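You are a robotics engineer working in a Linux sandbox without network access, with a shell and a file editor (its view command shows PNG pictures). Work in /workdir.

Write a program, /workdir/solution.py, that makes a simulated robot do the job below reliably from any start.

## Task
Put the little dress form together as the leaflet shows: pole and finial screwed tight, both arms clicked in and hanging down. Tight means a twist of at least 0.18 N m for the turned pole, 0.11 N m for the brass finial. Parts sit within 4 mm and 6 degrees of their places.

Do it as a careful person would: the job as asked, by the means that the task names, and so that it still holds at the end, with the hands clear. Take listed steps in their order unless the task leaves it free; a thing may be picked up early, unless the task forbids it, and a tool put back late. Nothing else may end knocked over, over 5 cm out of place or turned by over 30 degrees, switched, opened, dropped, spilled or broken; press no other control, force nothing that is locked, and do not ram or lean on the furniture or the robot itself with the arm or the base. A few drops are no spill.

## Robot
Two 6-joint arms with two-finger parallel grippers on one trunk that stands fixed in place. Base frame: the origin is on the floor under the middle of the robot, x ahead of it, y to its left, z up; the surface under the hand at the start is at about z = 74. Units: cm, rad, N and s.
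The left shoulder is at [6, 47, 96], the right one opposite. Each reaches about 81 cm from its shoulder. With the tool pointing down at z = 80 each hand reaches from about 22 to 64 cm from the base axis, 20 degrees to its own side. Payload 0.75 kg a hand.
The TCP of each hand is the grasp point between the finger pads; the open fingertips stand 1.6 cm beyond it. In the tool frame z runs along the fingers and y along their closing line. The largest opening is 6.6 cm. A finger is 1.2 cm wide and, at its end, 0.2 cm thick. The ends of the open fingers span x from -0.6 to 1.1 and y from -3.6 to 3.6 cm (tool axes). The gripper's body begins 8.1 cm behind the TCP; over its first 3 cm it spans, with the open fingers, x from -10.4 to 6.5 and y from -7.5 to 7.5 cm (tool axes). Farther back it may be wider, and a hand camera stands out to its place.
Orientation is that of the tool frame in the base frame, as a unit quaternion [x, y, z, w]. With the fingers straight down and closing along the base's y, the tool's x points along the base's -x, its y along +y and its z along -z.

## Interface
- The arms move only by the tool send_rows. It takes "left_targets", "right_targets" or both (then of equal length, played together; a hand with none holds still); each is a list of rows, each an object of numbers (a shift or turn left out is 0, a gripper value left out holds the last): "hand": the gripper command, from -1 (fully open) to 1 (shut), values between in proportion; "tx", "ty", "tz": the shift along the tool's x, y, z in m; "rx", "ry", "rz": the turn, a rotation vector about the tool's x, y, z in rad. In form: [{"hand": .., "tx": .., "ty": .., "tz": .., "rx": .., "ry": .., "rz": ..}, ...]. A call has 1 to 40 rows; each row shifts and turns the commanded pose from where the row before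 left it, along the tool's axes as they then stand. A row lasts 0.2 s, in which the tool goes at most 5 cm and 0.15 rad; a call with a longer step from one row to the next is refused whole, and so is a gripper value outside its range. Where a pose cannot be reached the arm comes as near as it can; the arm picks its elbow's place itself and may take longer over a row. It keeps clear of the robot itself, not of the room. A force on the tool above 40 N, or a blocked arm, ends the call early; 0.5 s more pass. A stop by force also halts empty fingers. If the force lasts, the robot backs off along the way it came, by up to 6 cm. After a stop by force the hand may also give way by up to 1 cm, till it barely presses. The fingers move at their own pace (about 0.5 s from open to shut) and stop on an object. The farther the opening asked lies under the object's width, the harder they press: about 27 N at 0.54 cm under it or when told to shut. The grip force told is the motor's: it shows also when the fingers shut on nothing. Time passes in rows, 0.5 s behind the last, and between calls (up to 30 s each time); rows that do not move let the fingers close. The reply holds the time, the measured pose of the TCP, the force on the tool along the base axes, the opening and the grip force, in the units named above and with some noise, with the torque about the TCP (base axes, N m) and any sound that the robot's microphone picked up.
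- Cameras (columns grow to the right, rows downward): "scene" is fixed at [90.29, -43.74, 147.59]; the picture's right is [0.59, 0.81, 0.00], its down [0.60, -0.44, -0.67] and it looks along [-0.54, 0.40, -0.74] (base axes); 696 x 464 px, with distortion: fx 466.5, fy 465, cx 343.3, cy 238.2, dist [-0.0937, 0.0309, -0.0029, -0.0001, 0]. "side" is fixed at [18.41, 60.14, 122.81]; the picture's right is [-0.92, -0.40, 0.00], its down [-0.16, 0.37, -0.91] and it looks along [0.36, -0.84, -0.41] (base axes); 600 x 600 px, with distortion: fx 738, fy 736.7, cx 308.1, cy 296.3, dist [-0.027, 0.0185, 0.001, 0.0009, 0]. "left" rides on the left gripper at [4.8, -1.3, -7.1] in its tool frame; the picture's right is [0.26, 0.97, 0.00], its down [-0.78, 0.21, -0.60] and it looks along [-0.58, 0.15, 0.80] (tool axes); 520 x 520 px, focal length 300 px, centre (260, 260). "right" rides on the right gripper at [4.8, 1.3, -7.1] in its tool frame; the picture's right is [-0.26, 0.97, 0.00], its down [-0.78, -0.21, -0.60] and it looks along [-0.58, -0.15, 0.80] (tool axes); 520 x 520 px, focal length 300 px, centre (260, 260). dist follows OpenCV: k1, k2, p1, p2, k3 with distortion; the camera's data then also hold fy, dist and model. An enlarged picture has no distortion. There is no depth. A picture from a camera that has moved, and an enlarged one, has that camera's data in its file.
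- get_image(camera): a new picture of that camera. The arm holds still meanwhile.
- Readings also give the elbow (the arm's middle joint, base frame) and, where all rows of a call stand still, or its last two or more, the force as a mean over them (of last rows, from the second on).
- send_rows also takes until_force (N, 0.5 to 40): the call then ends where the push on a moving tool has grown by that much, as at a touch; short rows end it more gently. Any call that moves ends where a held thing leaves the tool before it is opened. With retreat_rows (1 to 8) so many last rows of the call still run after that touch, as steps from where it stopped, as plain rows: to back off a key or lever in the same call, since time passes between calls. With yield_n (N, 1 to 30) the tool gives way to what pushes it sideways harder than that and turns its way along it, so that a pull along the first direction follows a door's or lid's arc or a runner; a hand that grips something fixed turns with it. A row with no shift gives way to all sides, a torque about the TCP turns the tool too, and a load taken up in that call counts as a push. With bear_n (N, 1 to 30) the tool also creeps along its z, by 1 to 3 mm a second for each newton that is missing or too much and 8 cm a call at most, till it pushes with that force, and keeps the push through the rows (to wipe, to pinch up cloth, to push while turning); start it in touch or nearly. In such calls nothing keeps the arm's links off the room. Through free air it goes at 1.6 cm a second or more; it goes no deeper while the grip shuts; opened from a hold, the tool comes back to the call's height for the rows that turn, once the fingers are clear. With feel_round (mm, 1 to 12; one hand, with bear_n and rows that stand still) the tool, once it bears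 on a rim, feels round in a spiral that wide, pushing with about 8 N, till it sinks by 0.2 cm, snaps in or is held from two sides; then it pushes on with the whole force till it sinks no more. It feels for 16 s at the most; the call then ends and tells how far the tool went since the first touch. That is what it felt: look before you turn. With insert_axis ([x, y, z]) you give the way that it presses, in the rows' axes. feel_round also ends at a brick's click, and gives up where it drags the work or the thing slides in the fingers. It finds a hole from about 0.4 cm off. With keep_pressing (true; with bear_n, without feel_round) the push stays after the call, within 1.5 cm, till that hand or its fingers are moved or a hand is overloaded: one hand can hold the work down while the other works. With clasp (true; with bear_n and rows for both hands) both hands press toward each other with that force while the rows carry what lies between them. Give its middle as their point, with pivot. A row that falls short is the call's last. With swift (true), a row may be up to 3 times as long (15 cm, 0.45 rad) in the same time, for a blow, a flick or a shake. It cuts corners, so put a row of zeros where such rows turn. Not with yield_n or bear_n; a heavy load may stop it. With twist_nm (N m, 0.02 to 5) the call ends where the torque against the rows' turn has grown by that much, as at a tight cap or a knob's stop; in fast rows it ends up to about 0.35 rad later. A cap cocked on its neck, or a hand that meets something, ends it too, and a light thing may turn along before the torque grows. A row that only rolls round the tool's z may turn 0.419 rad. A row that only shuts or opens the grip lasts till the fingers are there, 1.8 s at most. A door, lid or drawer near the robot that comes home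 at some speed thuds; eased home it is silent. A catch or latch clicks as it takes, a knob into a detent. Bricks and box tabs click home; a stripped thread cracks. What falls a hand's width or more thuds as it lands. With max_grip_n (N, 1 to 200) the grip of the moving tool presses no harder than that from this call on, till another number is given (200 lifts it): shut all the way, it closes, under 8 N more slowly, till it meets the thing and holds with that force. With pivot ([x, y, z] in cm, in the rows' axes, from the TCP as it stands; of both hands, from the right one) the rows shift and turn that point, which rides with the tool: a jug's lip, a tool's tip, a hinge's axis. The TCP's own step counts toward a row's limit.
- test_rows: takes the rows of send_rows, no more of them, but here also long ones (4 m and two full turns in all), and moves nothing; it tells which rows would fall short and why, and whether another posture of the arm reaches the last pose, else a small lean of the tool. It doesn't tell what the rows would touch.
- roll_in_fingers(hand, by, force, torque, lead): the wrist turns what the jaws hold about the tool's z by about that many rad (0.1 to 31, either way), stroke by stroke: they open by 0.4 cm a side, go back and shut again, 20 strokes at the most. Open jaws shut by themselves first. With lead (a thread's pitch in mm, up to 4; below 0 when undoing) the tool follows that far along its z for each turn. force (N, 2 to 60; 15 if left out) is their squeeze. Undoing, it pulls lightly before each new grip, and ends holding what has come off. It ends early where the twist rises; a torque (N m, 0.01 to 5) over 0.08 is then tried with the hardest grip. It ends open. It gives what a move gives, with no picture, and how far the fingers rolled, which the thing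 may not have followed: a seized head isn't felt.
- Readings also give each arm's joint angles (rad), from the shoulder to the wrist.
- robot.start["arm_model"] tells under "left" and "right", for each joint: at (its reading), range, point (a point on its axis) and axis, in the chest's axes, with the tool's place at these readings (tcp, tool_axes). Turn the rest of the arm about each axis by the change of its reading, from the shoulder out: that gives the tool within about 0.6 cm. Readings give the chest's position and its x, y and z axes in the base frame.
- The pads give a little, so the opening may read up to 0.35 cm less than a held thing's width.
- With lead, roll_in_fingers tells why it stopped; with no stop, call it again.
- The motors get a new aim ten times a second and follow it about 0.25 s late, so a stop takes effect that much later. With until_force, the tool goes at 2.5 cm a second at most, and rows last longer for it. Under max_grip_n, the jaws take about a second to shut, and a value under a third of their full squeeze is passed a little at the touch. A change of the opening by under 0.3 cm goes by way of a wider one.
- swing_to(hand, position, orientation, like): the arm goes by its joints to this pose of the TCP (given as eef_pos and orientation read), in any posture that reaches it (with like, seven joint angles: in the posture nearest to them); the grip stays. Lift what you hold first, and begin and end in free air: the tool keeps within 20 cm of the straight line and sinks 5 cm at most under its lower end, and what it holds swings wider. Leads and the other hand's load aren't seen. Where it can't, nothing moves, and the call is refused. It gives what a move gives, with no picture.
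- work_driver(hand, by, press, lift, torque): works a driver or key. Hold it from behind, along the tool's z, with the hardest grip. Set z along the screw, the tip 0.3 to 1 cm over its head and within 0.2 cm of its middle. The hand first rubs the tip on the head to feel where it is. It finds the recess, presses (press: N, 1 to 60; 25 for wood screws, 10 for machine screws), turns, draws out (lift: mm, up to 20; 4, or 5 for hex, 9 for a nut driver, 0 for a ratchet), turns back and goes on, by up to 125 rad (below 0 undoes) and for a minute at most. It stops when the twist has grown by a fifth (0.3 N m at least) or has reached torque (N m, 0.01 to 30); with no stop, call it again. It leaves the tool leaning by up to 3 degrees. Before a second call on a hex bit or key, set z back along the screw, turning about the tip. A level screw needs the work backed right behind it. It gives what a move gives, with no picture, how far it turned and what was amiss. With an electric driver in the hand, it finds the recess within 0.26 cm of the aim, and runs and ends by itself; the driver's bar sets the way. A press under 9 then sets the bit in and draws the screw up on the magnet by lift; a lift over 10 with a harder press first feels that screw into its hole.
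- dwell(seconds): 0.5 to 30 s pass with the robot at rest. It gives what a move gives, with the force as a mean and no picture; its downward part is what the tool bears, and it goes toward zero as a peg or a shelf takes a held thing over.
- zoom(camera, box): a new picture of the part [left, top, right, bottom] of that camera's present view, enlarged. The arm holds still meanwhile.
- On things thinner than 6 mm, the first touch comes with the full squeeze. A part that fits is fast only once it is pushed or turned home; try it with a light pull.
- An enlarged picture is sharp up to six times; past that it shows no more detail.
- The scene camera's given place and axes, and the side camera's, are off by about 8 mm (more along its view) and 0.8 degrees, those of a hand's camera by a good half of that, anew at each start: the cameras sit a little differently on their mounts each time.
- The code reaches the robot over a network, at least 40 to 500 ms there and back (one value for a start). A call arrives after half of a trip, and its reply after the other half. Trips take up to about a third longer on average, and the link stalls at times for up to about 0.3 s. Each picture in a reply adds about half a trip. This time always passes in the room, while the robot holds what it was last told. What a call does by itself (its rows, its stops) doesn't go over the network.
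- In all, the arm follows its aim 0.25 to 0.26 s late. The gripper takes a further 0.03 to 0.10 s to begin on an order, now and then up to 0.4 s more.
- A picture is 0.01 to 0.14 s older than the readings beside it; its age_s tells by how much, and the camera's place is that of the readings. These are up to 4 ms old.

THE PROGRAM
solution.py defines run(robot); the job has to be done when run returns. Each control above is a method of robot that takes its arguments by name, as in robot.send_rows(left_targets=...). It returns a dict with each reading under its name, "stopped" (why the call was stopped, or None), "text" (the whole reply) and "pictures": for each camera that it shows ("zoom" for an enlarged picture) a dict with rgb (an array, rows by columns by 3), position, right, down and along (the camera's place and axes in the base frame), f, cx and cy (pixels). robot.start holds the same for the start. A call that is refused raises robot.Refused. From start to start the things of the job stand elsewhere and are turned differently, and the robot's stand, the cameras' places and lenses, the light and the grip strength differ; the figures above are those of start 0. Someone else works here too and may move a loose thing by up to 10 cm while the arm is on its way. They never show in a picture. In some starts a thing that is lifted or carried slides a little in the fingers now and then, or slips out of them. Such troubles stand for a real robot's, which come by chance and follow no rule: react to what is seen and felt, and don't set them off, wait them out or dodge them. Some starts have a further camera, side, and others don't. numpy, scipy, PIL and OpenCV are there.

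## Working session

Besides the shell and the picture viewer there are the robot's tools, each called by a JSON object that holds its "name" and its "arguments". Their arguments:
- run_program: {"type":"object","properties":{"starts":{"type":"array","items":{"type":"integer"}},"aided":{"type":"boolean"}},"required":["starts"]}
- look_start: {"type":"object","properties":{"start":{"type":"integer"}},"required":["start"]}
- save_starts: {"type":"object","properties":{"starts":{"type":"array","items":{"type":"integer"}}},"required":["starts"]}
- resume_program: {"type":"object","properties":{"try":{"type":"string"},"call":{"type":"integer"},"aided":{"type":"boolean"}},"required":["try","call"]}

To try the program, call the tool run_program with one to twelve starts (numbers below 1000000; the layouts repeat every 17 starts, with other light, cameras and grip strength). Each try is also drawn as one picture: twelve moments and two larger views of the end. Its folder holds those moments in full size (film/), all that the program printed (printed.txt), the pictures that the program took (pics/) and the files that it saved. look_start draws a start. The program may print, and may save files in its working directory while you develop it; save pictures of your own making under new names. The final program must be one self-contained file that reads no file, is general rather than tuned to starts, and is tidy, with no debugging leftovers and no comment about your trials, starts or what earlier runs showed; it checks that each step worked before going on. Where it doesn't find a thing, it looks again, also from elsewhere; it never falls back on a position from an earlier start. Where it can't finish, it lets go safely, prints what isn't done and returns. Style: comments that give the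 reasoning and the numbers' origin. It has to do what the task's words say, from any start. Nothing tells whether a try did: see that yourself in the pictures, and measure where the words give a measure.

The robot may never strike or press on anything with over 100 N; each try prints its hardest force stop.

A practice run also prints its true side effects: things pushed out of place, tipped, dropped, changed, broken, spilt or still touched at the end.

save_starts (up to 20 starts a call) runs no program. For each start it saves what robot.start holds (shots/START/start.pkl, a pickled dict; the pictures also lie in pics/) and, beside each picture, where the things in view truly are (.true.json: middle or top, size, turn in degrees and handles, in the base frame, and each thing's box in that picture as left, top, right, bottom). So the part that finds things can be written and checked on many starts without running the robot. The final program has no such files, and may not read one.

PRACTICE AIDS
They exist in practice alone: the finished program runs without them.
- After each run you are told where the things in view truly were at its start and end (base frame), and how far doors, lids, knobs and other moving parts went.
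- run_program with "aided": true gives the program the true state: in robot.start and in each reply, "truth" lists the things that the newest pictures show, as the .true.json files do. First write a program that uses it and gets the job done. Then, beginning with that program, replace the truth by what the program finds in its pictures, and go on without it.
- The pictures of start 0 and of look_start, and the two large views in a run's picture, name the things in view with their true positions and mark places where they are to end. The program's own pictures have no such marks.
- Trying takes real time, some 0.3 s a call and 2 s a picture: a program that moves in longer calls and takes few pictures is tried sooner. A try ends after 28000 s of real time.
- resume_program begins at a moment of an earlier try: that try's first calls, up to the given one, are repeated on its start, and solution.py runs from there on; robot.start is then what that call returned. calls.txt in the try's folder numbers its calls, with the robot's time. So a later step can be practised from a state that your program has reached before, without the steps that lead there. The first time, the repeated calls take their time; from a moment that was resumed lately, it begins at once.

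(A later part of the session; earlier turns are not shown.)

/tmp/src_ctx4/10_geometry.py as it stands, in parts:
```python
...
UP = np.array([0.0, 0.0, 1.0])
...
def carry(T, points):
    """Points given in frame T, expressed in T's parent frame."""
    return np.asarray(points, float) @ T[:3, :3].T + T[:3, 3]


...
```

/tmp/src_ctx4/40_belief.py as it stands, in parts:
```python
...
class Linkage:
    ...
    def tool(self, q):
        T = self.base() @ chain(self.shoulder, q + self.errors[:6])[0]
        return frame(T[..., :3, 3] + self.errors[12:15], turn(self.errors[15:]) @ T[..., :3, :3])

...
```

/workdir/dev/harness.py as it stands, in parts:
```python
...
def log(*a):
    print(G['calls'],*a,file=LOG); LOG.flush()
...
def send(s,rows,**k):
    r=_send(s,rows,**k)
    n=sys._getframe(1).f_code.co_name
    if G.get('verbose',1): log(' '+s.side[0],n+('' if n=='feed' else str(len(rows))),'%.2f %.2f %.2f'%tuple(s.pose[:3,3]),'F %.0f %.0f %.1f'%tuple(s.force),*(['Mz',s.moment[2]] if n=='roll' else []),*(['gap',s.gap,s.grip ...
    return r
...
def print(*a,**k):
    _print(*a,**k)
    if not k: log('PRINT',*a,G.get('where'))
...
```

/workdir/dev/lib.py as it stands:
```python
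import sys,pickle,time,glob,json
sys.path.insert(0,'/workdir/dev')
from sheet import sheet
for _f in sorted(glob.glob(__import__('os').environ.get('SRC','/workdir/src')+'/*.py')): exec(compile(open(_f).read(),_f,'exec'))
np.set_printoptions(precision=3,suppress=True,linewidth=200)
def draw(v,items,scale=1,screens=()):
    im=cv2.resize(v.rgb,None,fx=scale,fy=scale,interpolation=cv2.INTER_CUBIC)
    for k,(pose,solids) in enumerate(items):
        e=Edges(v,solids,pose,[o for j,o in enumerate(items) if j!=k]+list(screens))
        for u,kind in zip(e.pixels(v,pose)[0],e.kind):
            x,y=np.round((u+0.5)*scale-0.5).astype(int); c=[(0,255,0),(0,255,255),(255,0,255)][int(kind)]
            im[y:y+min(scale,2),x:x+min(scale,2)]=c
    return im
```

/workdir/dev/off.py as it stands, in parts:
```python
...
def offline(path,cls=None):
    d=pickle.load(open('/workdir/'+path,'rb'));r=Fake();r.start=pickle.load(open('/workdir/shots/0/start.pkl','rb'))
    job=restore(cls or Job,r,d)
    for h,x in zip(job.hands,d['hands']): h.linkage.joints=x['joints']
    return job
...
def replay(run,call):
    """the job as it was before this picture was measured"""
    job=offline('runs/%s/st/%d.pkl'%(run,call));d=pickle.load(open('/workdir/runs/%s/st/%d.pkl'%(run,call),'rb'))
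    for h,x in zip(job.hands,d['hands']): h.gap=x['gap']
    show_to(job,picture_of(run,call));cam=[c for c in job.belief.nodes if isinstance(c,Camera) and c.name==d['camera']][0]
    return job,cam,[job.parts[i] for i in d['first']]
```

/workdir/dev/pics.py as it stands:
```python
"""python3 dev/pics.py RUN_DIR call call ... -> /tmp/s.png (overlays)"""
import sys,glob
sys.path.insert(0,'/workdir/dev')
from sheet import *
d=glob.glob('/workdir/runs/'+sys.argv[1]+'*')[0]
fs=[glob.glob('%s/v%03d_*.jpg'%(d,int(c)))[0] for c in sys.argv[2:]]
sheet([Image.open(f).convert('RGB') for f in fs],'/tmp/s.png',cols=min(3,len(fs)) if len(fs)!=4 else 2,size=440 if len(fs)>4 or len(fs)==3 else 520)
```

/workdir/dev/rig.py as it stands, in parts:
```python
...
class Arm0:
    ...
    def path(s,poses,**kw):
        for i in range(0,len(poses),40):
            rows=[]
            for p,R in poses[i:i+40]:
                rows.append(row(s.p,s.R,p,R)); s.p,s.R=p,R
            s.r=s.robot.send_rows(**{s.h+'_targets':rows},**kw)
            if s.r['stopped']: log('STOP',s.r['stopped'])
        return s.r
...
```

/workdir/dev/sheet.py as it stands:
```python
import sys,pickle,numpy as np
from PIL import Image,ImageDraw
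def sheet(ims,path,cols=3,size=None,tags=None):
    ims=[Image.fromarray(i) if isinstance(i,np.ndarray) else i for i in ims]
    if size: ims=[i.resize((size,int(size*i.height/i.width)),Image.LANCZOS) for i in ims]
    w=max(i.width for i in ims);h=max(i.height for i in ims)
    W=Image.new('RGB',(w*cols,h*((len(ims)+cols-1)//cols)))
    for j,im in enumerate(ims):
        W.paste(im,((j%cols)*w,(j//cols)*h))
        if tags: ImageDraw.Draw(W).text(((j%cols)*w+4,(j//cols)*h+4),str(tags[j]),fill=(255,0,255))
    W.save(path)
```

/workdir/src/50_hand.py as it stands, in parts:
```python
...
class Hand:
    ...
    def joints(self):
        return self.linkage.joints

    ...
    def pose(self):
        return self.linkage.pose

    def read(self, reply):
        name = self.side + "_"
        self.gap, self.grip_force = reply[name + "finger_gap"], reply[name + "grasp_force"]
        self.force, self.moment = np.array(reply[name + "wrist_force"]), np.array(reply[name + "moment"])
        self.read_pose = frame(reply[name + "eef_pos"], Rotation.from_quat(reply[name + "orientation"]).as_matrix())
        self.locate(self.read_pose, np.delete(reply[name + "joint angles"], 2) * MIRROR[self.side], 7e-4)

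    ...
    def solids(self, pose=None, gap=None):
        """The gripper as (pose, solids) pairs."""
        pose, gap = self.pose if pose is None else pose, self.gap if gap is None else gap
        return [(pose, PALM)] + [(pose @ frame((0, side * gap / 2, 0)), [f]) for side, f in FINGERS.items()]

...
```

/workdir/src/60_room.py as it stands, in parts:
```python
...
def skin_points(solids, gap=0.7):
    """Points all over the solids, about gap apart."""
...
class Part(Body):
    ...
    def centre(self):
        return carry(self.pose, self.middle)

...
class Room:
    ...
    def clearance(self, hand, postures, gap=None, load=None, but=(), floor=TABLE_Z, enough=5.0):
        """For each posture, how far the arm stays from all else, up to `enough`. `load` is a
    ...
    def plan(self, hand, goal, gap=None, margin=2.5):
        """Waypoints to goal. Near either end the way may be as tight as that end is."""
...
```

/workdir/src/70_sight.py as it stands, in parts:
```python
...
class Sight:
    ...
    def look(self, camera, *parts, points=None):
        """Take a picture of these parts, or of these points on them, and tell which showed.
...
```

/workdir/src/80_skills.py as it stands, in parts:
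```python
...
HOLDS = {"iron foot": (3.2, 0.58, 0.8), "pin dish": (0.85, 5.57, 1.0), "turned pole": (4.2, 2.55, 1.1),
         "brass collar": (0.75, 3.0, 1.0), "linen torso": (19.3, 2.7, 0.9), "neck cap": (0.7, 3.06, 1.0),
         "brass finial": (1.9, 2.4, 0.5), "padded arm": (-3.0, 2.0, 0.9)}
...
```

View /tmp/s.png

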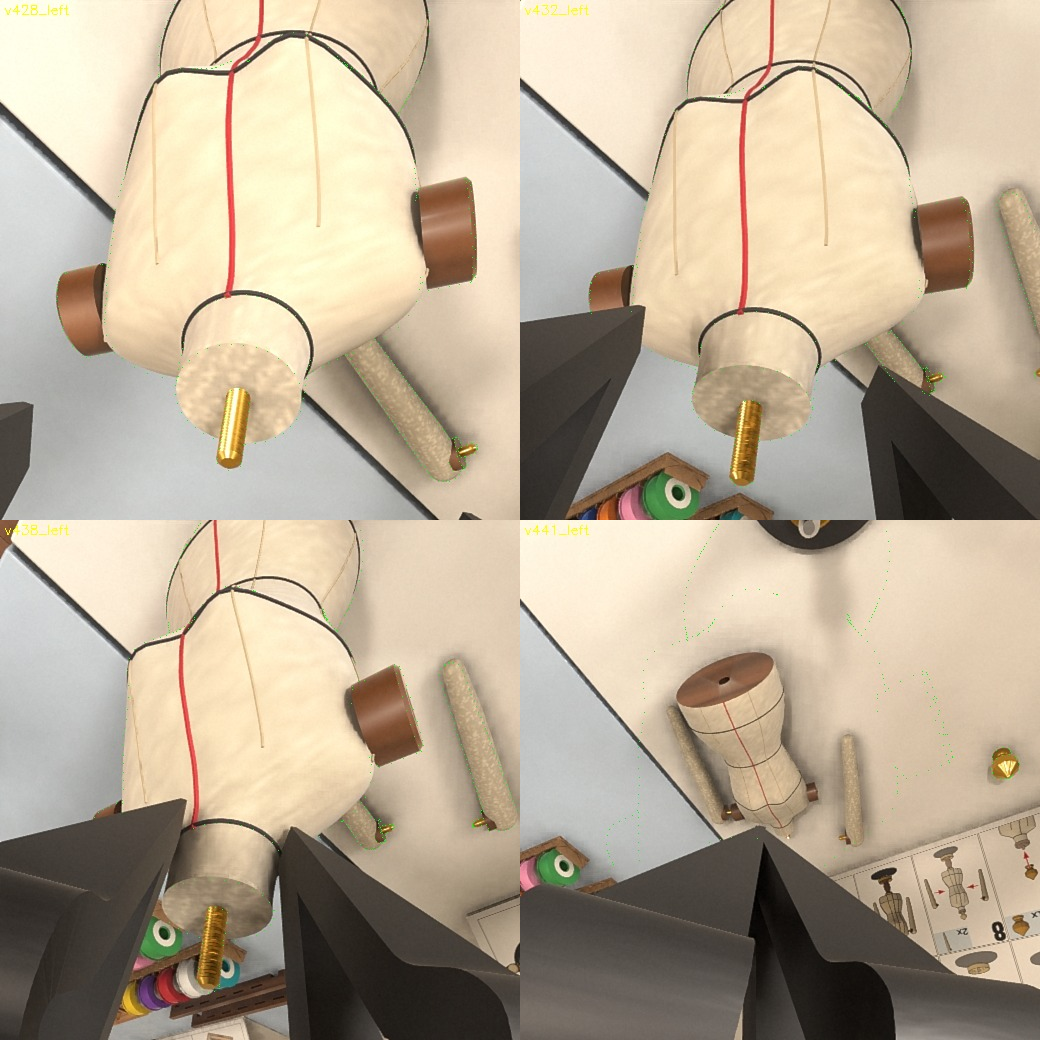

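```bash
cd /workdir && python3 - <<'EOF'
import glob,re
for f in sorted(glob.glob('runs/03[2-6]*/log.txt')):
    L=open(f).read().split('\n');out=[]
    for i,l in enumerate(L):
        m=re.search(r'>> take (\w+) (\w+) (\w+) cost \S+ pitch (\d+)',l)
        if m:
            part=m.group(2);gap=None;looks=[]
            for k in L[i+1:i+45]:
                if 'PRINT' in k or '>> let_go' in k or '>> insert' in k or '>> plug' in k: break
                g=re.search(r'grip1 .* gap (\S+) (\S+)',k)
                if g and float(g.group(2))>10: gap=g.group(1)
                if gap and re.match(r'\d+ v\d',k):
                    ms=re.findall(part+r' (\S+/\S+/\S+?)(?: d(\[[^\]]*\]))?(?:,|$)',k)
                    ms=[x for x in ms if x[1]]
                    looks.append(' '.join(x[0]+re.sub(r' +',' ',x[1]) for x in ms) or '.')
            big=any(abs(float(v))>0.3 for x in looks for b in re.findall(r'\[([^\]]*)\]',x) for v in b.split())
            if gap and (big or part=='torso'): out.append('   %s %s p%s gap %s | %s'%(l.split()[0],part,m.group(4),gap,' | '.join(looks)[:200]))
    print(f,sum('>> take' in l for l in L));print('\n'.join(out))
EOF
```

```text
runs/032_start0/log.txt 9
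   278 torso p80 gap 2.59 | . | . | 0.87/1/0.7[ 0.1 -0.09 0.02] | .
runs/032_start11/log.txt 13
   315 torso p10 gap 2.64 | 0.93/7/0.8[-0.15 0.01 0.06] | . | 0.95/3/0.6[-0.14 0.05 0.17]
runs/032_start5/log.txt 3

runs/033_start11/log.txt 1

runs/034_start11/log.txt 1

runs/035_start0/log.txt 0

runs/035_start13/log.txt 0

runs/035_start14/log.txt 0

runs/035_start16/log.txt 0

runs/035_start2/log.txt 0

runs/035_start3/log.txt 11
   291 torso p40 gap 2.72 | 0.58/2/0.5[-0.06 -0.09 0.07] | 0.58/2/0.5[-0.06 -0.09 0.07] 0.56/2/0.5[-0.2 0.76 -0.04] | . | 0.61/2/0.5[-0.45 0.32 -0.07] | 0.85/34/0.7[ 0.13 -1. 0.33]
runs/035_start4/log.txt 0

runs/035_start5/log.txt 0

runs/035_start6/log.txt 0

runs/035_start7/log.txt 12
   304 torso p60 gap 2.71 | 0.55/2/0.3[0.08 0.12 0.01] | 0.55/2/0.3[0.08 0.12 0.01] 0.56/2/0.3[0.03 0.16 0.01] | 0.52/2/0.3[ 0.19 -0.04 0.01] | 0.52/2/0.3[ 0.19 -0.04 0.01] 0.51/7/0.3[-1.25 -0.48 -0.04] | 0.70/7/0.7[0.61 0.15 0.
   412 torso p10 gap 2.64 | . | . | 0.94/1/0.6[-0.09 0.01 0.14]
runs/035_start8/log.txt 10
   306 torso p60 gap 2.65 | 0.86/1/0.4[ 0.07 -0.16 0.04] | 0.83/3/0.4[-0.06 -0.13 0.01] | 0.95/3/0.9[-0.15 -0.3 0.12]
runs/035_start9/log.txt 11
   283 torso p20 gap 2.64 | 0.88/1/0.7[-0.03 -0.11 0.03] | . | 0.92/3/0.7[-0.16 -0.04 0.12]
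   329 cap p10 gap 2.99 | . | . | 0.96/1/0.8[-0.09 0.07 -0.62] | 0.92/2/0.6[ 0.03 -0.11 0.14]
runs/036_start34/log.txt 10
   257 torso p70 gap 2.58 | 0.97/3/0.5[ 0.13 -0.18 0.18] | . | 0.86/1/0.4[ 0.14 0.18 -0.23] | 0.71/26/0.8[-0.01 0.54 -0.25]
runs/036_start36/log.txt 11
   274 torso p40 gap 2.64 | . | . | 0.94/1/0.7[ 0.09 -0.13 0.11]
runs/036_start38/log.txt 13
   272 torso p40 gap 2.63 | 0.87/3/0.5[ 0.02 -0.26 0.11] | . | 0.98/1/0.7[-0.01 -0.08 0.04]
   550 arm p90 gap 1.55 | 0.85/7/0.2[-0.19 -0.02 0.02] 0.90/6/0.8[-0.01 0.03 0.66] | 0.93/2/0.9[-0.17 -0.08 0.06] | .
   654 arm p90 gap 1.59 | 0.94/4/0.8[ 0.04 -0.02 0.46] | 0.94/2/0.6[ 0.12 -0.2 -0.23] | 0.92/3/0.3[-0.01 0.03 0.14]
   709 arm p90 gap 1.55 | 0.94/14/0.8[-0.02 -0.1 0.65] | 0.95/1/0.6[ 0.09 -0.08 0.11] | 0.92/7/0.4[0.04 0.07 0.22]
runs/036_start39/log.txt 12
   351 torso p20 gap 2.84 | 0.88/14/0.6[-0.24 -0.26 -0.2 ] | . | 0.93/16/0.7[-0.15 -0.27 0.12]
   640 arm p100 gap 1.76 | 0.97/2/0.5[-0.15 0.06 0.18] | 0.73/3/0.8[ 0.01 -0.2 0.37] 0.73/3/0.8[ 0.01 -0.2 0.37] | 0.80/9/0.4[ 0.03 -0.12 -0.03]
runs/036_start43/log.txt 10
   424 torso p20 gap 2.53 | 0.89/34/0.7[ 0.27 -0.83 -0.02] | . | 0.24/7/0.6[-0.54 0.5 -0.22] | 0.19/10/1.0[-0.27 0.26 -0.24] | 0.27/5/1.0[-0.31 0.31 0.02] | 0.19/11/0.9[-0.29 0.27 -0.2 ] | 0.27/6/1.0[-0.29 0.27 0.23]
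   505 arm p110 gap 1.67 | 0.92/1/0.5[0.02 0.03 0.16] | . | 0.76/2/0.4[0.06 0.12 0.86]
```

```bash
cd /workdir && cat > /tmp/q.py <<'EOF'
exec(open('/workdir/dev/off.py').read())
import re
for run in sorted(glob.glob('/workdir/runs/036_*')):
    L=open(run+'/log.txt').read().split('\n');name=os.path.basename(run)
    for i,l in enumerate(L):
        m=re.search(r'>> take (\w+) (\w+) (\w+) cost \S+ pitch (\d+)',l)
        if not m: continue
        gap=None;fol=[]
        for k in L[i+1:i+45]:
            if 'PRINT' in k: break
            g=re.search(r'grip1 .* gap (\S+) (\S+)',k)
            if not gap and re.match(r'\d+ v\d',k): fol=[]
            if not gap and 'follow' in k: fol.append(k.split()[5])
            if g and float(g.group(2))>10: gap=g.group(1)
            if gap and re.match(r'\d+ v\d',k):
                job=offline('runs/%s/st/%s.pkl'%(name,k.split()[0]));h=[h for h in job.hands if h.held][0];p=h.held
                T=p.local@p.solids[0].pose;hold=HOLDS[p.name] if p.name!='turned pole' else (3.8,2.6,1.0)
                pt=carry(T,UP*hold[0])
                print(name[4:],l.split()[0],m.group(2),'p'+m.group(4),'gap',gap,'hold x %.2f z %.2f'%(pt[0],pt[2]-hold[2]),'q2 %.2f'%h.joints[2],fol)
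                break
EOF
python3 /tmp/q.py
```

```text
start34 41 foot p30 gap 0.52 hold x 0.10 z 0.17 q2 1.80 ['78.13', '78.10', '78.09']
start34 71 dish p20 gap 5.51 hold x 0.08 z 0.16 q2 0.81 ['75.96']
start34 108 pole p20 gap 2.46 hold x 0.09 z -0.02 q2 0.91 ['78.76']
start34 205 collar p40 gap 2.87 hold x 0.33 z 0.30 q2 1.11 ['75.98', '75.96', '75.96']
start34 257 torso p70 gap 2.58 hold x -0.13 z 0.15 q2 2.52 ['93.69', '93.56', '93.80']
start34 306 cap p10 gap 2.96 hold x 0.03 z 0.18 q2 1.26 ['75.85']
start34 359 finial p10 gap 2.35 hold x -0.31 z -0.14 q2 0.73 ['76.40', '75.95', '76.18']
start34 508 arm p90 gap 1.77 hold x -0.05 z 0.14 q2 1.16 ['75.98', '75.99', '75.97']
start34 561 arm p90 gap 1.77 hold x -0.11 z 0.12 q2 1.14 ['75.98', '75.96', '75.94']
start34 622 arm p90 gap 1.77 hold x -0.01 z 0.08 q2 1.84 ['75.89']
start36 49 foot p10 gap 0.52 hold x 0.15 z 0.21 q2 1.32 ['78.54', '77.89', '78.22']
start36 78 dish p0 gap 5.52 hold x -0.09 z -0.09 q2 1.10 ['76.01', '75.56', '75.75']
start36 116 pole p40 gap 2.44 hold x -0.28 z -0.29 q2 0.94 ['78.98', '78.28', '78.15']
start36 225 collar p0 gap 2.88 hold x -0.05 z 0.07 q2 1.72 ['75.85', '75.91', '75.83']
start36 274 torso p40 gap 2.64 hold x 0.35 z 0.11 q2 0.87 ['94.08', '93.99', '93.96']
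start36 322 cap p40 gap 2.96 hold x 0.28 z 0.36 q2 0.87 ['75.94', '75.89']
start36 362 finial p10 gap 2.36 hold x 0.18 z 0.15 q2 0.85 ['76.22', '76.51', '76.57']
start36 409 finial p30 gap 2.36 hold x 0.20 z 0.21 q2 0.73 ['76.42', '76.50', '76.62']
start36 645 arm p90 gap 1.76 hold x -0.16 z 0.05 q2 1.37 ['75.85', '75.85']
start36 696 arm p90 gap 1.76 hold x 0.11 z 0.14 q2 0.92 ['75.70', '75.69', '75.92']
start38 40 foot p40 gap 0.52 hold x 0.10 z 0.34 q2 1.30 ['78.11', '78.10', '78.11']
start38 70 dish p0 gap 5.48 hold x 0.10 z -0.20 q2 1.38 ['76.13', '75.74', '75.65']
start38 110 pole p40 gap 2.44 hold x -0.58 z -0.28 q2 0.94 ['78.43', '78.65', '77.95']
start38 222 collar p0 gap 2.89 hold x 0.02 z 0.03 q2 1.12 ['75.80']
start38 272 torso p40 gap 2.63 hold x 0.28 z 0.28 q2 0.50 ['94.20', '93.77', '93.69']
start38 318 cap p30 gap 2.96 hold x 0.27 z 0.28 q2 1.08 ['75.92', '75.93', '75.95']
start38 370 finial p10 gap 2.37 hold x 0.15 z 0.33 q2 0.68 ['76.51', '75.96', '76.66']
start38 396 finial p10 gap 2.37 hold x 0.08 z 0.01 q2 1.20 ['76.38', '76.41']
start38 550 arm p90 gap 1.55 hold x 0.04 z -0.07 q2 1.10 ['75.89', '75.84']
start38 603 arm p90 gap 1.78 hold x -0.06 z 0.03 q2 1.78 ['75.88', '75.85', '75.89']
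start38 654 arm p90 gap 1.59 hold x -0.17 z -0.04 q2 0.98 ['75.87', '75.86', '75.85']
start38 709 arm p90 gap 1.55 hold x 0.13 z 0.02 q2 1.70 ['75.85', '75.85', '75.84']
start38 760 arm p90 gap 1.78 hold x -0.06 z -0.04 q2 1.74 ['75.74', '75.78', '75.78']
start39 55 arm p100 gap 1.66 hold x -2.82 z 0.90 q2 0.85 ['75.94', '75.96', '76.13']
start39 82 foot p30 gap 0.5 hold x 0.21 z 0.28 q2 1.50 ['78.21', '78.22', '78.23']
start39 112 dish p0 gap 5.51 hold x -0.02 z -0.10 q2 1.31 ['75.74', '75.73', '75.74']
start39 150 pole p0 gap 2.45 hold x 0.06 z -0.02 q2 1.31 ['78.83', '78.77']
start39 300 collar p10 gap 2.92 hold x -0.06 z 0.15 q2 1.42 ['75.86', '75.85', '75.85']
start39 351 torso p20 gap 2.84 hold x 0.15 z -0.24 q2 0.66 ['94.07', '94.21', '93.91']
start39 396 cap p20 gap 2.95 hold x 0.14 z 0.29 q2 0.77 ['76.25', '75.94']
start39 436 finial p20 gap 2.38 hold x -0.07 z 0.10 q2 1.10 ['76.55', '76.36', '76.49']
start39 586 arm p90 gap 1.76 hold x -0.06 z 0.11 q2 0.83 ['75.95', '75.89', '75.82']
start39 640 arm p100 gap 1.76 hold x 0.01 z 0.09 q2 0.77 ['76.09', '75.90', '75.92']
start39 699 arm p90 gap 1.76 hold x 0.11 z -0.01 q2 1.67 ['75.82', '75.82', '75.83']
start43 55 foot p10 gap 0.52 hold x 0.02 z 0.16 q2 1.29 ['78.15']
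start43 81 dish p0 gap 5.47 hold x -0.10 z -0.08 q2 1.27 ['75.67', '75.85', '75.75']
start43 118 pole p40 gap 2.46 hold x -0.56 z -0.30 q2 0.89 ['78.95', '78.31', '77.98']
start43 159 pole p0 gap 2.46 hold x 0.08 z 0.01 q2 1.74 ['78.86', '78.86', '78.81']
start43 373 collar p0 gap 2.9 hold x -0.06 z 0.09 q2 1.28 ['75.80', '75.83']
start43 424 torso p20 gap 2.53 hold x -0.05 z -0.07 q2 0.70 ['94.69', '94.31', '93.66']
start43 505 arm p110 gap 1.67 hold x -2.73 z 1.20 q2 1.00 ['75.99', '75.99']
start43 575 arm p90 gap 1.65 hold x -3.26 z -0.13 q2 1.21 ['75.72', '75.74', '75.75']
```

```bash
cd /workdir && grep -h "_scene \|_side " runs/036_*/log.txt runs/035_*/log.txt | awk '$1>20' | sed 's/ d\[[^]]*\]//g' | cut -c1-250 | head -50
```

```text
607 v607_scene f922 foot 1.01/1/0.5, dish 0.89/3/0.8, pole 0.83/0/0.4, arm 0.84/1/1.0
608 v608_side f1081 foot 1.00/2/0.6, dish 0.93/1/0.8, torso 0.89/7/0.9, cap 0.97/0/0.7, pole 0.85/1/0.4, arm 0.75/1/0.4, arm 0.96/2/0.8
404 v404_scene f826 
405 v405_side f795 foot 0.93/1/0.6, dish 0.85/0/0.9, torso 0.87/1/0.9, pole 0.89/0/0.4, cap 0.94/0/0.9, finial 0.07/0/1.0, arm 0.68/1/1.0, arm 0.79/1/1.0
472 v472_scene f826 
473 v473_side f795 foot 0.95/0/0.6, dish 0.86/0/0.9, torso 0.77/0/0.9, cap 0.87/0/0.9, pole 0.91/0/0.4, arm 0.71/0/1.0, arm 0.78/0/1.0
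501 v501_scene f826 
502 v502_side f795 foot 0.97/0/0.6, dish 0.85/0/0.9, torso 0.88/4/0.9, cap 0.72/0/0.9, pole 0.88/0/0.3, arm 0.69/0/1.0, arm 0.79/0/1.0
530 v530_scene f826 
531 v531_side f795 foot 0.95/0/0.6, dish 0.87/0/0.9, torso 0.90/1/0.9, cap 0.92/0/0.9, pole 0.88/0/0.4, arm 0.69/0/1.0, arm 0.78/0/1.0
589 v589_scene f754 dish 0.97/0/0.3
590 v590_side f940 foot 1.01/1/0.5, dish 0.90/1/0.8, torso 0.95/1/0.4, pole 0.83/1/0.4, arm 0.75/1/1.0, arm 0.97/0/1.0
696 v696_scene f752 dish 0.96/0/0.5
697 v697_side f940 foot 1.01/0/0.5, dish 0.89/1/0.8, torso 0.94/1/0.4, pole 0.86/0/0.4, arm 0.89/0/0.4, arm 0.82/2/1.0
747 v747_scene f752 dish 0.97/1/0.4
748 v748_side f943 foot 0.99/0/0.5, dish 0.89/0/0.8, torso 0.95/1/0.4, pole 0.88/0/0.4, arm 0.89/0/0.4, arm 0.83/1/1.0
52 v052_scene f858 foot 0.94/0/0.8, dish 0.03/0/1.0, torso 0.92/9/1.0, cap 1.00/0/1.0, collar 0.88/0/1.0, pole 0.94/0/0.9, arm 0.85/1/1.0, arm 0.89/1/1.0
53 v053_side f1102 foot 0.97/0/1.0, dish 0.06/0/1.0, torso 0.94/3/1.0, cap 1.00/0/1.0, collar 0.89/0/1.0, pole 0.92/0/1.0, finial 0.98/0/1.0, arm 0.90/1/1.0, arm 0.90/0/1.0
684 v684_scene f855 foot 0.99/3/0.5, dish 0.92/2/0.8, torso 0.96/2/0.4, pole 0.91/1/0.4, arm 0.82/0/1.0, arm 1.00/0/0.3
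685 v685_side f1100 foot 1.01/1/0.5, dish 0.94/0/0.8, torso 0.92/2/0.8, cap 0.97/0/0.6, pole 0.90/1/0.4, finial 0.85/0/1.0, arm 0.89/0/0.9, arm 0.70/2/0.9
52 v052_scene f883 foot 0.96/3/0.8, torso 0.97/1/0.5, pole 0.91/0/1.0, finial 0.91/1/1.0, arm 0.92/2/1.0, arm 0.84/0/1.0
53 v053_side f696 foot 0.89/0/1.0, dish 0.88/0/1.0, torso 0.83/4/1.0, cap 0.01/0/1.0, collar 0.83/0/1.0, pole 0.87/0/1.0, finial 0.86/0/1.0, arm 0.82/1/1.0, arm 0.69/1/1.0
156 v156_scene f883 torso 0.97/0/0.4, finial 0.90/0/1.0, arm 0.84/0/1.0, arm 0.90/0/1.0
157 v157_side f696 foot 1.00/1/0.6, dish 0.90/1/1.0, torso 0.83/4/1.0, collar 0.82/0/1.0, cap 0.99/1/1.0, finial 0.86/0/1.0, pole 0.91/1/1.0, arm 0.81/0/0.9, arm 0.69/0/1.0
319 v319_scene f883 torso 0.96/0/0.5, finial 0.90/0/1.0, arm 0.84/0/1.0, arm 0.91/0/1.0
320 v320_side f696 foot 0.99/5/0.5, dish 0.92/1/0.8, torso 0.85/3/1.0, collar 0.82/0/1.0, cap 1.00/0/1.0, finial 0.86/0/1.0, pole 0.77/1/1.0, arm 0.80/0/0.9, arm 0.69/0/1.0
453 v453_scene f883 finial 0.90/0/1.0, arm 0.28/0/1.0, arm 0.59/0/1.0
454 v454_side f696 foot 1.01/1/0.5, dish 0.90/0/0.8, cap 1.00/0/1.0, collar 0.79/0/0.9, pole 0.85/0/0.6, finial 0.86/0/1.0, arm 0.27/0/0.9, arm 0.35/0/1.0
471 v471_scene f883 torso 0.91/1/1.0, finial 0.90/0/1.0, arm 0.84/2/1.0, arm 0.72/2/1.0
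472 v472_side f696 foot 1.01/0/0.5, dish 0.91/0/0.8, torso 0.81/2/0.9, cap 1.00/0/1.0, collar 0.80/0/0.9, pole 0.84/0/0.6, finial 0.86/0/1.0, arm 0.60/0/1.0
503 v503_scene f883 torso 0.91/1/1.0, finial 0.90/0/1.0, arm 0.83/1/1.0
540 v540_scene f883 torso 0.13/0/1.0, finial 0.90/0/1.0, arm 0.34/0/1.0, SPIN -0.4, arm 0.55/5/1.0
541 v541_side f696 foot 1.01/0/0.5, dish 0.87/0/0.8, torso 0.19/0/0.9, collar 0.76/0/0.9, cap 1.00/0/1.0, pole 0.82/0/0.6, finial 0.86/0/1.0, arm 0.19/0/1.0, SPIN 0.2, arm 0.59/4/0.6
570 v570_scene f883 finial 0.90/0/1.0, torso 0.71/36/0.8, arm 0.82/2/1.0, arm 0.83/2/1.0
571 v571_side f696 foot 1.01/0/0.5, dish 0.87/0/0.8, collar 0.78/0/0.9, cap 1.00/0/1.0, pole 0.83/0/0.6, finial 0.86/0/1.0, torso 0.37/3/0.9, arm 0.74/0/0.7, arm 0.75/0/1.0
52 v052_scene f716 foot 0.07/0/1.0, dish 0.93/0/1.0, torso 0.92/8/1.0, collar 0.84/0/1.0, cap 1.00/0/1.0, pole 0.88/0/1.0, finial 0.94/0/1.0, arm 0.89/1/1.0, arm 0.87/0/1.0
53 v053_side f1253 foot 0.15/0/0.9, dish 0.94/1/0.2, torso 0.92/3/1.0, collar 0.88/0/1.0, cap 0.99/0/1.0, pole 0.94/0/1.0, finial 0.93/1/1.0, arm 0.94/1/1.0, arm 0.96/0/1.0
409 v409_scene f753 foot 1.01/1/0.5, dish 0.94/3/0.7, collar 0.90/1/0.8, cap 0.99/0/1.0, pole 0.89/0/0.6, torso 0.68/3/1.0, arm 0.88/0/1.0, arm 0.86/0/1.0
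410 v410_side f1044 foot 1.01/2/0.3, dish 0.92/1/0.8, torso 0.48/3/1.0, cap 0.91/0/1.0, collar 0.86/1/0.9, pole 0.81/1/0.7, finial 0.92/0/0.8, arm 0.97/1/1.0, arm 0.93/1/1.0
640 v640_scene f795 foot 1.01/3/0.6, dish 0.89/3/0.8, torso 0.95/9/0.7, arm 0.85/1/0.5
641 v641_side f1242 foot 0.97/4/0.6, dish 0.90/1/0.9, torso 0.93/2/0.8, pole 0.81/1/0.4, arm 0.93/0/1.0, arm 0.83/0/0.7
```

```bash
cd /workdir && awk '$1>=503 && $1<=531' runs/036_start43/log.txt | cut -c1-200; ls runs/036_start43 | grep -v "^v" ; ls runs/036_start43/film | head -20
```

```text
503 v503_scene f883 torso 0.91/1/1.0, finial 0.90/0/1.0, arm 0.83/1/1.0
503 >> find padded arm  True cpu 7.1
504  r follow29 60.68 -13.51 85.14 F 4 3 0.6 q [0.47 1.17 0.34 0.24 1.49 1.96]
504 >> aim right      True cpu 0.1
505 v505_right f300 torso 0.83/18/0.5 d[0.33 0.36 0.14], arm 0.79/1/1.0 d[ 0.12  0.17 -0.01]
505 >> find padded arm   False cpu 0.1
505 == STEP 5 5, the torso t 1114.3 real 1272 cpu 102
505 >> take padded arm right cost 3.1 pitch 110 -> [40.  1. 75.]
506  r follow28 52.75 -11.86 80.36 F -2 -2 -1.3 q [ 0.74  0.87  1.1  -0.35  1.06  1.14]
507 v507_right f500 torso 0.75/2/0.3 d[ 0.04 -0.09 -0.04], arm 0.86/2/0.9
508  r follow5 52.91 -11.49 80.69 F 3 2 -1.1
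509  r grip1 52.88 -11.55 80.69 F -0 -1 -1.1 gap 4.0 0.1
510  r follow8 54.01 -11.77 78.26 F -2 -2 1.0
511 v511_right f473 torso 0.95/0/0.0, arm 0.88/1/0.9
512  r follow7 54.61 -11.94 75.99 F -3 -2 1.0
513  r follow5 54.66 -12.04 75.99 F -2 -2 0.6
514  r grip1 54.63 -12.10 75.98 F -4 -4 0.6 gap 1.67 24.4
515  r follow7 54.42 -12.28 78.27 F 4 2 -1.9
516  r follow5 54.62 -12.16 78.95 F 3 2 -1.2
517 v517_right f381 torso 0.89/0/0.1, arm 0.92/1/0.5 d[0.02 0.03 0.16]
517 >> put_down padded arm right cost 3.1 pitch 110 -> [40.  1. 75.]
518  r follow31 41.42 -1.79 78.44 F -3 -6 11.8 q [ 0.87  0.75  1.43  0.16  0.61 -0.34]
519 v519_right f402 torso 0.05/0/0.1, arm 0.54/0/0.4
519 v519_right f402 torso 0.05/0/0.1, SPIN -0.2, arm 0.76/2/0.4 d[0.06 0.12 0.86]
520  r feed 38.67 -4.67 77.44 F 8 4 5.9
521  r feed 38.66 -4.74 77.40 F 3 -3 14.2
522  r feed 38.70 -4.77 77.26 F 3 -7 20.8
523  r feed 38.69 -4.71 76.38 F -1 -5 13.4
524  r feed 38.71 -4.72 76.33 F -1 -8 19.5
525  r feed 38.79 -4.68 76.03 F 0 -8 17.9
526  r feed 38.82 -4.64 75.97 F -1 -9 19.4
527  r feed 38.84 -4.62 75.97 F -3 -11 24.5
528  r relax1 38.85 -4.59 75.97 F 1 -3 11.8
528 >> let_go right    
529  r grip1 39.28 -4.85 76.01 F 5 -4 11.3 gap 3.07 0.1
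530  r follow8 36.64 -6.83 78.66 F 1 1 -0.5
531 v531_right f421 SPIN -0.2, arm 0.41/3/0.9 d[ 0.59 -0.09  0.18]
531 v531_right f421 arm 0.44/5/0.9 d[-0.4   0.16 -0.08]
531    padded arm est [38.07 -4.66 74.85] est-true [ 0.17  1.74 -0.05] tilt est 88.7 true 90 yaw -128.0
531 >> arrange padded arm   right cost 0.9 pitch 90 -> [ 36.   9. 100.] cpu 4.8
531 >> arrange padded arm   None cpu 0.3
531 PRINT Step 5, the torso: no hand can bring the linen torso to its place. ['finish', 'work', 'f', 'put_torso_on', 'put_on', 'mount', 'arrange']
531 >> recover
531 >> free_hand left
calls.txt
ck_1.pkl
ck_2.pkl
ck_3.pkl
ck_4.pkl
ck_5.pkl
film
film.png
log.txt
map.png
pics
printed.txt
solution.py
st
00_0s.png
01_48s.png
02_90s.png
03_172s.png
04_240s.png
05_341s.png
06_467s.png
07_647s.png
08_840s.png
09_1045s.png
10_1236s.png
11_1425s.png
```

```bash
cd /workdir && cat > /tmp/q.py <<'EOF'
exec(open('/workdir/dev/off.py').read())
job,cam,first=replay('036_start43',517)
job.sight.look(cam,*first)
h=job.right
for p in job.parts: print(p.name,p.known,p.centre.round(1),p.pose[:3,3].round(1),p.pose[:3,2].round(2))
goal=np.array([0.87,0.75,1.43,0.16,0.61,-0.34])
way=job.room.plan(h,goal);print(way)
q=h.joints
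for w in way:
    line=np.linspace(q,w,12);q=w
    T=h.linkage.tool(line)
    for t,c,c2 in zip(T,job.room.clearance(h,line),job.room.clearance(h,line,but=[job.torso])):
        P=t@h.held.local
        print(t[:3,3].round(1),'%.2f %.2f'%(c,c2),carry(P,[-1.1,0,0.4]).round(1),carry(P,[-2.2,0,-14]).round(1))
EOF
python3 /tmp/q.py; python3 dev/pics.py 036_start43 503 505 517 519 531 540
```

```text
v517_right f381 torso 0.89/0/0.1, arm 0.92/1/0.5 d[0.02 0.03 0.16]
iron foot True [36.5  9.8 76. ] [36.5  9.8 74. ] [-0. -0.  1.]
pin dish True [36.5  9.8 76.8] [36.5  9.8 76.2] [-0. -0.  1.]
turned pole True [36.5  9.8 82.9] [36.5  9.7 76.6] [-0.  0.  1.]
brass collar True [36.5  9.8 83.7] [36.5  9.8 83.1] [0.01 0.   1.  ]
linen torso True [56.2 -4.8 76.6] [45.5 -2.6 77.6] [ 0.98 -0.2  -0.08]
neck cap True [40.3 22.9 74.5] [40.3 22.9 74. ] [-0. -0.  1.]
brass finial True [66.4 17.6 75.8] [66.4 17.6 74. ] [0. 0. 1.]
padded arm True [64.4  1.5 74.8] [70.5 -0.6 75. ] [ 0.98 -0.21  0.03]
padded arm True [ 54.4 -11.3  78.1] [ 60.7 -12.4  78.1] [ 0.95 -0.31 -0.01]
[array([ 0.709,  0.832,  0.915, -0.306,  1.275,  1.026]), array([ 0.87 ,  0.676,  1.417,  0.142,  0.696, -0.318]), array([ 0.87,  0.75,  1.43,  0.16,  0.61, -0.34])]
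[ 54.6 -12.2  79. ] 0.97 3.07 [ 60.8 -13.6  78.1] [ 46.7 -10.3  78.2]
[ 54.7 -12.1  79.8] 1.47 3.88 [ 60.8 -13.6  78.9] [ 46.8 -10.2  79. ]
[ 54.7 -12.1  80.6] 2.08 4.70 [ 60.9 -13.6  79.7] [ 46.8 -10.2  79.8]
[ 54.7 -12.1  81.4] 2.81 5.00 [ 60.9 -13.5  80.5] [ 46.8 -10.2  80.6]
[ 54.8 -12.1  82.3] 3.27 5.00 [ 60.9 -13.5  81.4] [ 46.9 -10.2  81.4]
[ 54.8 -12.1  83.1] 3.72 5.00 [ 60.9 -13.5  82.2] [ 46.9 -10.2  82.2]
[ 54.8 -12.1  83.9] 4.28 5.00 [ 60.9 -13.5  83. ] [ 46.9 -10.2  83.1]
[ 54.8 -12.1  84.7] 4.78 5.00 [ 60.9 -13.5  83.8] [ 46.9 -10.2  83.9]
[ 54.7 -12.1  85.5] 5.00 5.00 [ 60.9 -13.5  84.6] [ 46.8 -10.2  84.7]
[ 54.7 -12.1  86.4] 5.00 5.00 [ 60.9 -13.6  85.5] [ 46.8 -10.2  85.5]
[ 54.7 -12.1  87.2] 5.00 5.00 [ 60.8 -13.6  86.3] [ 46.8 -10.2  86.3]
[ 54.6 -12.2  88. ] 5.00 5.00 [ 60.8 -13.6  87.1] [ 46.7 -10.3  87.2]
[ 54.6 -12.2  88. ] 5.00 5.00 [ 60.8 -13.6  87.1] [ 46.7 -10.3  87.2]
[ 53.5 -10.8  87.3] 5.00 5.00 [ 59.8 -11.4  86.2] [ 45.4 -10.   86.6]
[52.4 -9.6 86.6] 5.00 5.00 [58.7 -9.3 85.5] [44.2 -9.8 86.1]
[51.2 -8.4 86. ] 3.90 5.00 [57.4 -7.3 84.8] [43.2 -9.7 85.6]
[50.  -7.2 85.4] 3.02 5.00 [56.  -5.4 84.2] [42.2 -9.6 85.1]
[48.8 -6.2 84.9] 2.36 5.00 [54.5 -3.5 83.7] [41.3 -9.5 84.5]
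[47.5 -5.2 84.5] 1.81 5.00 [52.9 -1.9 83.3] [40.5 -9.4 84. ]
[46.3 -4.3 84. ] 1.34 5.00 [51.2 -0.4 83. ] [39.8 -9.3 83.4]
[45.1 -3.5 83.7] 1.01 5.00 [49.5  1.  82.7] [39.2 -9.2 82.9]
[43.8 -2.7 83.3] 1.20 5.00 [47.8  2.2 82.5] [38.7 -9.  82.4]
[42.6 -2.1 83. ] 1.96 5.00 [46.   3.3 82.4] [38.2 -8.9 81.8]
[41.4 -1.5 82.7] 3.25 5.00 [44.3  4.1 82.3] [37.8 -8.7 81.4]
[41.4 -1.5 82.7] 3.25 5.00 [44.3  4.1 82.3] [37.8 -8.7 81.4]
[41.4 -1.5 82.4] 3.13 5.00 [44.3  4.2 81.9] [37.8 -8.7 81. ]
[41.5 -1.5 82. ] 2.99 5.00 [44.3  4.2 81.5] [37.8 -8.7 80.6]
[41.5 -1.5 81.6] 2.85 5.00 [44.3  4.2 81.2] [37.8 -8.7 80.3]
[41.5 -1.5 81.3] 2.68 5.00 [44.3  4.2 80.8] [37.8 -8.7 79.9]
[41.5 -1.5 80.9] 2.64 5.00 [44.3  4.2 80.4] [37.8 -8.7 79.5]
[41.5 -1.5 80.6] 2.47 4.66 [44.3  4.2 80.1] [37.8 -8.7 79.2]
[41.5 -1.5 80.2] 2.41 4.30 [44.3  4.2 79.7] [37.8 -8.7 78.8]
[41.5 -1.5 79.8] 2.29 3.93 [44.3  4.2 79.4] [37.8 -8.7 78.4]
[41.4 -1.5 79.5] 2.17 3.57 [44.3  4.2 79. ] [37.8 -8.7 78.1]
[41.4 -1.5 79.1] 2.05 3.21 [44.3  4.2 78.6] [37.8 -8.7 77.7]
[41.4 -1.5 78.7] 1.97 2.84 [44.3  4.1 78.3] [37.8 -8.7 77.4]
```

View /tmp/s.png

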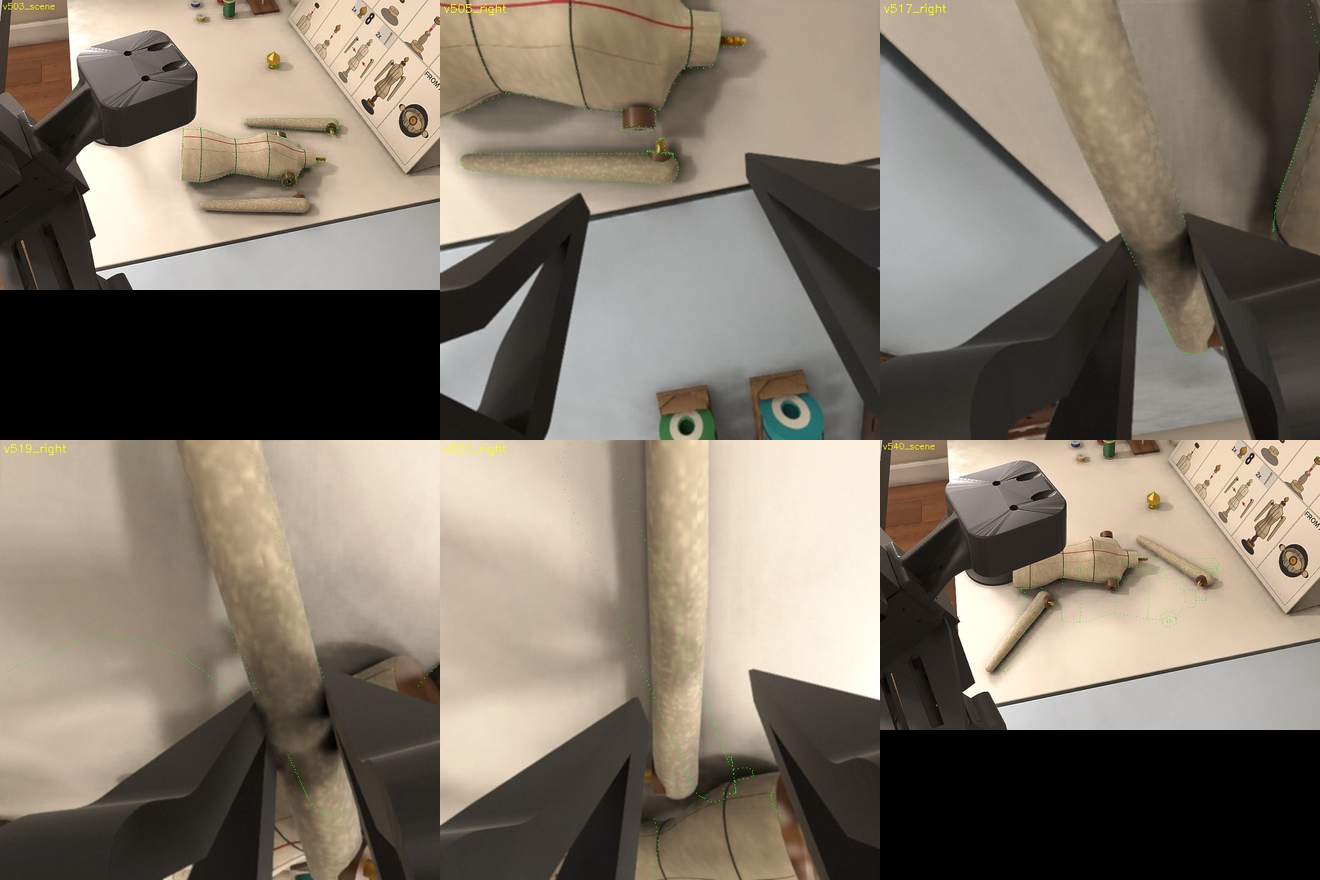

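```bash
cd /workdir && cat > /tmp/q.py <<'EOF'
exec(open('/workdir/dev/off.py').read())
job=offline('runs/036_start43/st/463.pkl')
for p in (job.torso,job.pole,job.finial):
    P=skin_points(p.solids,0.15)
    H=ConvexHull(P[:,1:]);print(p.name,p.middle)
    for e,s in zip(H.equations,H.simplices):
        a,b=P[s,1:]
        if abs(e[0])>.7 and abs(a[1]-b[1])>0.8: print('  n',e[:2].round(3),'sunk %.1f'%(np.degrees(np.arcsin(e[1]))),'origin z %.2f'%-e[2],a.round(2),b.round(2))
EOF
python3 /tmp/q.py; cat src/30_picture.py | sed -n 95,198p
```

```text
linen torso [ 0.     0.073 10.95 ]
  n [-0.958  0.287] sunk 16.7 origin z 6.97 [-1.3  19.96] [-3.54 12.5 ]
  n [-1.    -0.016] sunk -0.9 origin z 3.34 [-3.37  2.44] [-3.54 12.5 ]
  n [-0.862  0.506] sunk 30.4 origin z 11.23 [-0.22 21.8 ] [-1.3  19.96]
  n [0.996 0.092] sunk 5.3 origin z 3.82 [ 2.67 12.5 ] [3.59 2.59]
  n [0.985 0.175] sunk 10.1 origin z 4.82 [ 2.67 12.5 ] [ 2.12 15.6 ]
  n [0.983 0.184] sunk 10.6 origin z 4.96 [ 1.3  19.96] [ 2.12 15.6 ]
  n [0.861 0.508] sunk 30.5 origin z 11.26 [ 0.22 21.8 ] [ 1.3  19.96]
turned pole [0.014 0.    6.3  ]
  n [-1.     0.031] sunk 1.8 origin z 1.39 [-1.29  3.29] [-1.38  0.57]
  n [-0.999  0.033] sunk 1.9 origin z 1.40 [-1.29  3.29] [-1.19  6.45]
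  n [-0.993  0.121] sunk 7.0 origin z 1.96 [-0.48 12.2 ] [-1.19  6.45]
  n [1.    0.031] sunk 1.8 origin z 1.39 [1.29 3.29] [1.38 0.57]
  n [0.999 0.033] sunk 1.9 origin z 1.40 [1.29 3.29] [1.19 6.45]
  n [0.993 0.121] sunk 7.0 origin z 1.96 [ 0.48 12.2 ] [1.19 6.45]
brass finial [0.024 0.    1.8  ]
  n [-0.977 -0.214] sunk -12.4 origin z 0.80 [-1.13  1.42] [-0.84  0.07]
  n [ 0.977 -0.214] sunk -12.4 origin z 0.80 [1.13 1.42] [0.84 0.07]
  n [-0.744  0.668] sunk 41.9 origin z 2.45 [-1.12  2.43] [-0.11  3.55]
  n [0.744 0.668] sunk 41.9 origin z 2.45 [1.12 2.43] [0.11 3.55]
        found = [solid.edges(eye, gap) for solid in solids]
        points, tangent, kind = map(np.concatenate, zip(*found))
        stuffed = np.repeat([solid.colour == "linen" for solid in solids], [len(f[0]) for f in found])
        own = ~hidden(points, eye, [(np.eye(4), solids)])
        seen = own.copy()
        if screens is not None:
            seen[own] = view.shows(carry(pose, points[own]), screens)
        self.share = seen.sum() / max(own.sum(), 1)
        self.points, self.tangent, self.kind = points[seen], tangent[seen], kind[seen]
        # The shapes are good to about 0.12 mm, stuffed ones to 0.4 mm. Such an error runs on
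        # along an edge for 1 and 2.5 cm, so the points there share it.
        self.blur = np.where(stuffed[seen], 0.04, 0.012) * view.focal / np.linalg.norm(self.points - eye, axis=1)
        self.shared_variance = self.blur ** 2 * np.maximum(np.where(stuffed[seen], 2.5, 1) / gap, 1)

    def pixels(self, view, pose):
        pixel = view.project(carry(pose, self.points))
        tangent = unit(view.project(carry(pose, self.points + 0.01 * self.tangent)) - pixel)
        return pixel, tangent[:, ::-1] * [1, -1]

    def peaks(self, view, pose, reach):
        """Pixels, normals, and for each the offsets and weights of the edges found nearby."""
        pixel, normal = self.pixels(view, pose)
        steps, s = view.edge_strength(pixel, normal, self.kind, reach, max(2.0, 0.12 * self.px_per_cm))
        a, b, c = s[:, :-2], s[:, 1:-1], s[:, 2:]
        peak = (b > a) & (b >= c)
        offset = steps[1:-1] + peak * 0.25 * (a - c) / np.minimum(a - 2 * b + c, -1e-6)
        # Clear of the grain counts most; among clear edges the stronger one is preferred.
        weight = peak * b ** 4 / (b ** 4 + (2.2 * view.grain) ** 4) * (0.5 + 0.5 * b / (b + 0.5))
        return pixel, normal, offset, weight


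def direction_of(normal):
    return np.rint(np.arctan2(normal[:, 1], normal[:, 0]) / np.pi * 8).astype(int) % 8


def nearest_edge(offset, weight, now, width):
    """Soft choice among the edges near each point: their mean offset and the trust in it."""
    pull = weight * np.exp(-0.5 * ((offset - now[:, None]) / width[:, None]) ** 2)
    total = pull.sum(1)
    return (pull * offset).sum(1) / (total + 1e-9), total / (total + 0.15)


def best_shift(view, pixel, normal, kind, spread):
    """The shift in the picture, within the 2x2 covariance `spread`, that lays most edges."""
    reach = min(3.2 * np.sqrt(np.linalg.eigvalsh(spread)[-1]), 200)
    scale = min(1.0, 30 / reach)
    n = int(reach * scale) + 1
    low, high = np.floor(pixel.min(0) - reach - 4).astype(int), np.ceil(pixel.max(0) + reach + 4).astype(int)
    low, high = np.maximum(low, 0), np.minimum(high, view.size)
    direction = direction_of(normal)
    cells = np.rint((pixel - low + 0.5) * scale - 0.5).astype(int) + 2
    votes = np.zeros((2 * n + 1, 2 * n + 1))
    for d, support in enumerate(view.edge_maps(scale, np.s_[low[1]:high[1], low[0]:high[0]])):
        support = np.pad(support, n + 2)
        for x, y in cells[direction == d]:
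            votes += support[y:y + 2 * n + 1, x:x + 2 * n + 1]
    shifts = np.stack(np.meshgrid(np.arange(-n, n + 1), np.arange(-n, n + 1)), -1) / scale
    unlikely = ((shifts @ np.linalg.inv(spread + np.eye(2))) * shifts).sum(-1)
    return shifts.reshape(-1, 2)[np.argmax(votes / len(kind) - 0.006 * unlikely)], 1 / scale


class Fit:
    """A shape fitted to a view, starting from a guess whose twist has covariance `prior`."""
    PIXEL_SD = 1.0  # neighbouring edge points share their errors, so each counts for little

    def __init__(self, view, solids, guess, prior, screens):
        self.pose, self.support, self.share, self.count = guess, 0.0, 0.0, 0
        edges = Edges(view, solids, guess, screens)
        self.share = edges.share
        if len(edges.points) < 10:
            return
        stiffness = np.linalg.inv(prior + 1e-10 * np.eye(6))
        rates = view.pixel_rates(carry(guess, edges.points), guess[:3, 3])
        mean = rates.mean(0)
        spread = mean @ prior @ mean.T
        width = np.sqrt(np.einsum("nij,jk,nik->", rates, prior, rates) / len(rates))
        if width > 3:
            shift, cell = best_shift(view, *edges.pixels(view, guess), edges.kind, spread)
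            gain = prior @ mean.T @ np.linalg.inv(spread + 0.25 * np.eye(2))
            self.pose = nudged(guess, gain @ shift)
            left = prior - gain @ mean @ prior
            width = max(1.5 * cell, np.sqrt(np.einsum("nij,jk,nik->", rates, left, rates) / len(rates)))
        widths = np.geomspace(np.clip(width, 1.5, 9), 0.8, 4 if width < 3 else 7)
        for step, width in enumerate(widths):
            if step in (0, 3) and np.abs(self.pose - guess).max() > 0.03:
                edges = Edges(view, solids, self.pose, screens)
                if len(edges.points) < 10:
                    return
            wide = np.hypot(width, edges.blur)
            pixel, normal, offset, weight = edges.peaks(view, self.pose, np.ceil(2.5 * wide.max() + 1))
            rates = view.pixel_rates(carry(self.pose, edges.points), self.pose[:3, 3])
            J = np.einsum("ni,nij->nj", normal, rates)
            so_far, move = twist_between(guess, self.pose), np.zeros(6)
            for _ in range(3):
                target, trust = nearest_edge(offset, weight, J @ move, wide)
                weighted = J.T * trust / (max(width, self.PIXEL_SD) ** 2 + edges.shared_variance)
                self.information = weighted @ J
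                self.evidence = weighted @ (target + J @ so_far)
                move = np.linalg.solve(self.information + stiffness, self.evidence) - so_far
            self.pose = nudged(self.pose, move)
        self.twist = so_far + move
        self.surprise = self.twist @ stiffness @ self.twist
        self.edges, self.share, self.count = edges, edges.share, len(trust)
        self.support = float(nearest_edge(offset, weight, J @ move, np.hypot(0.85, edges.blur))[1].mean() / 0.85)
```

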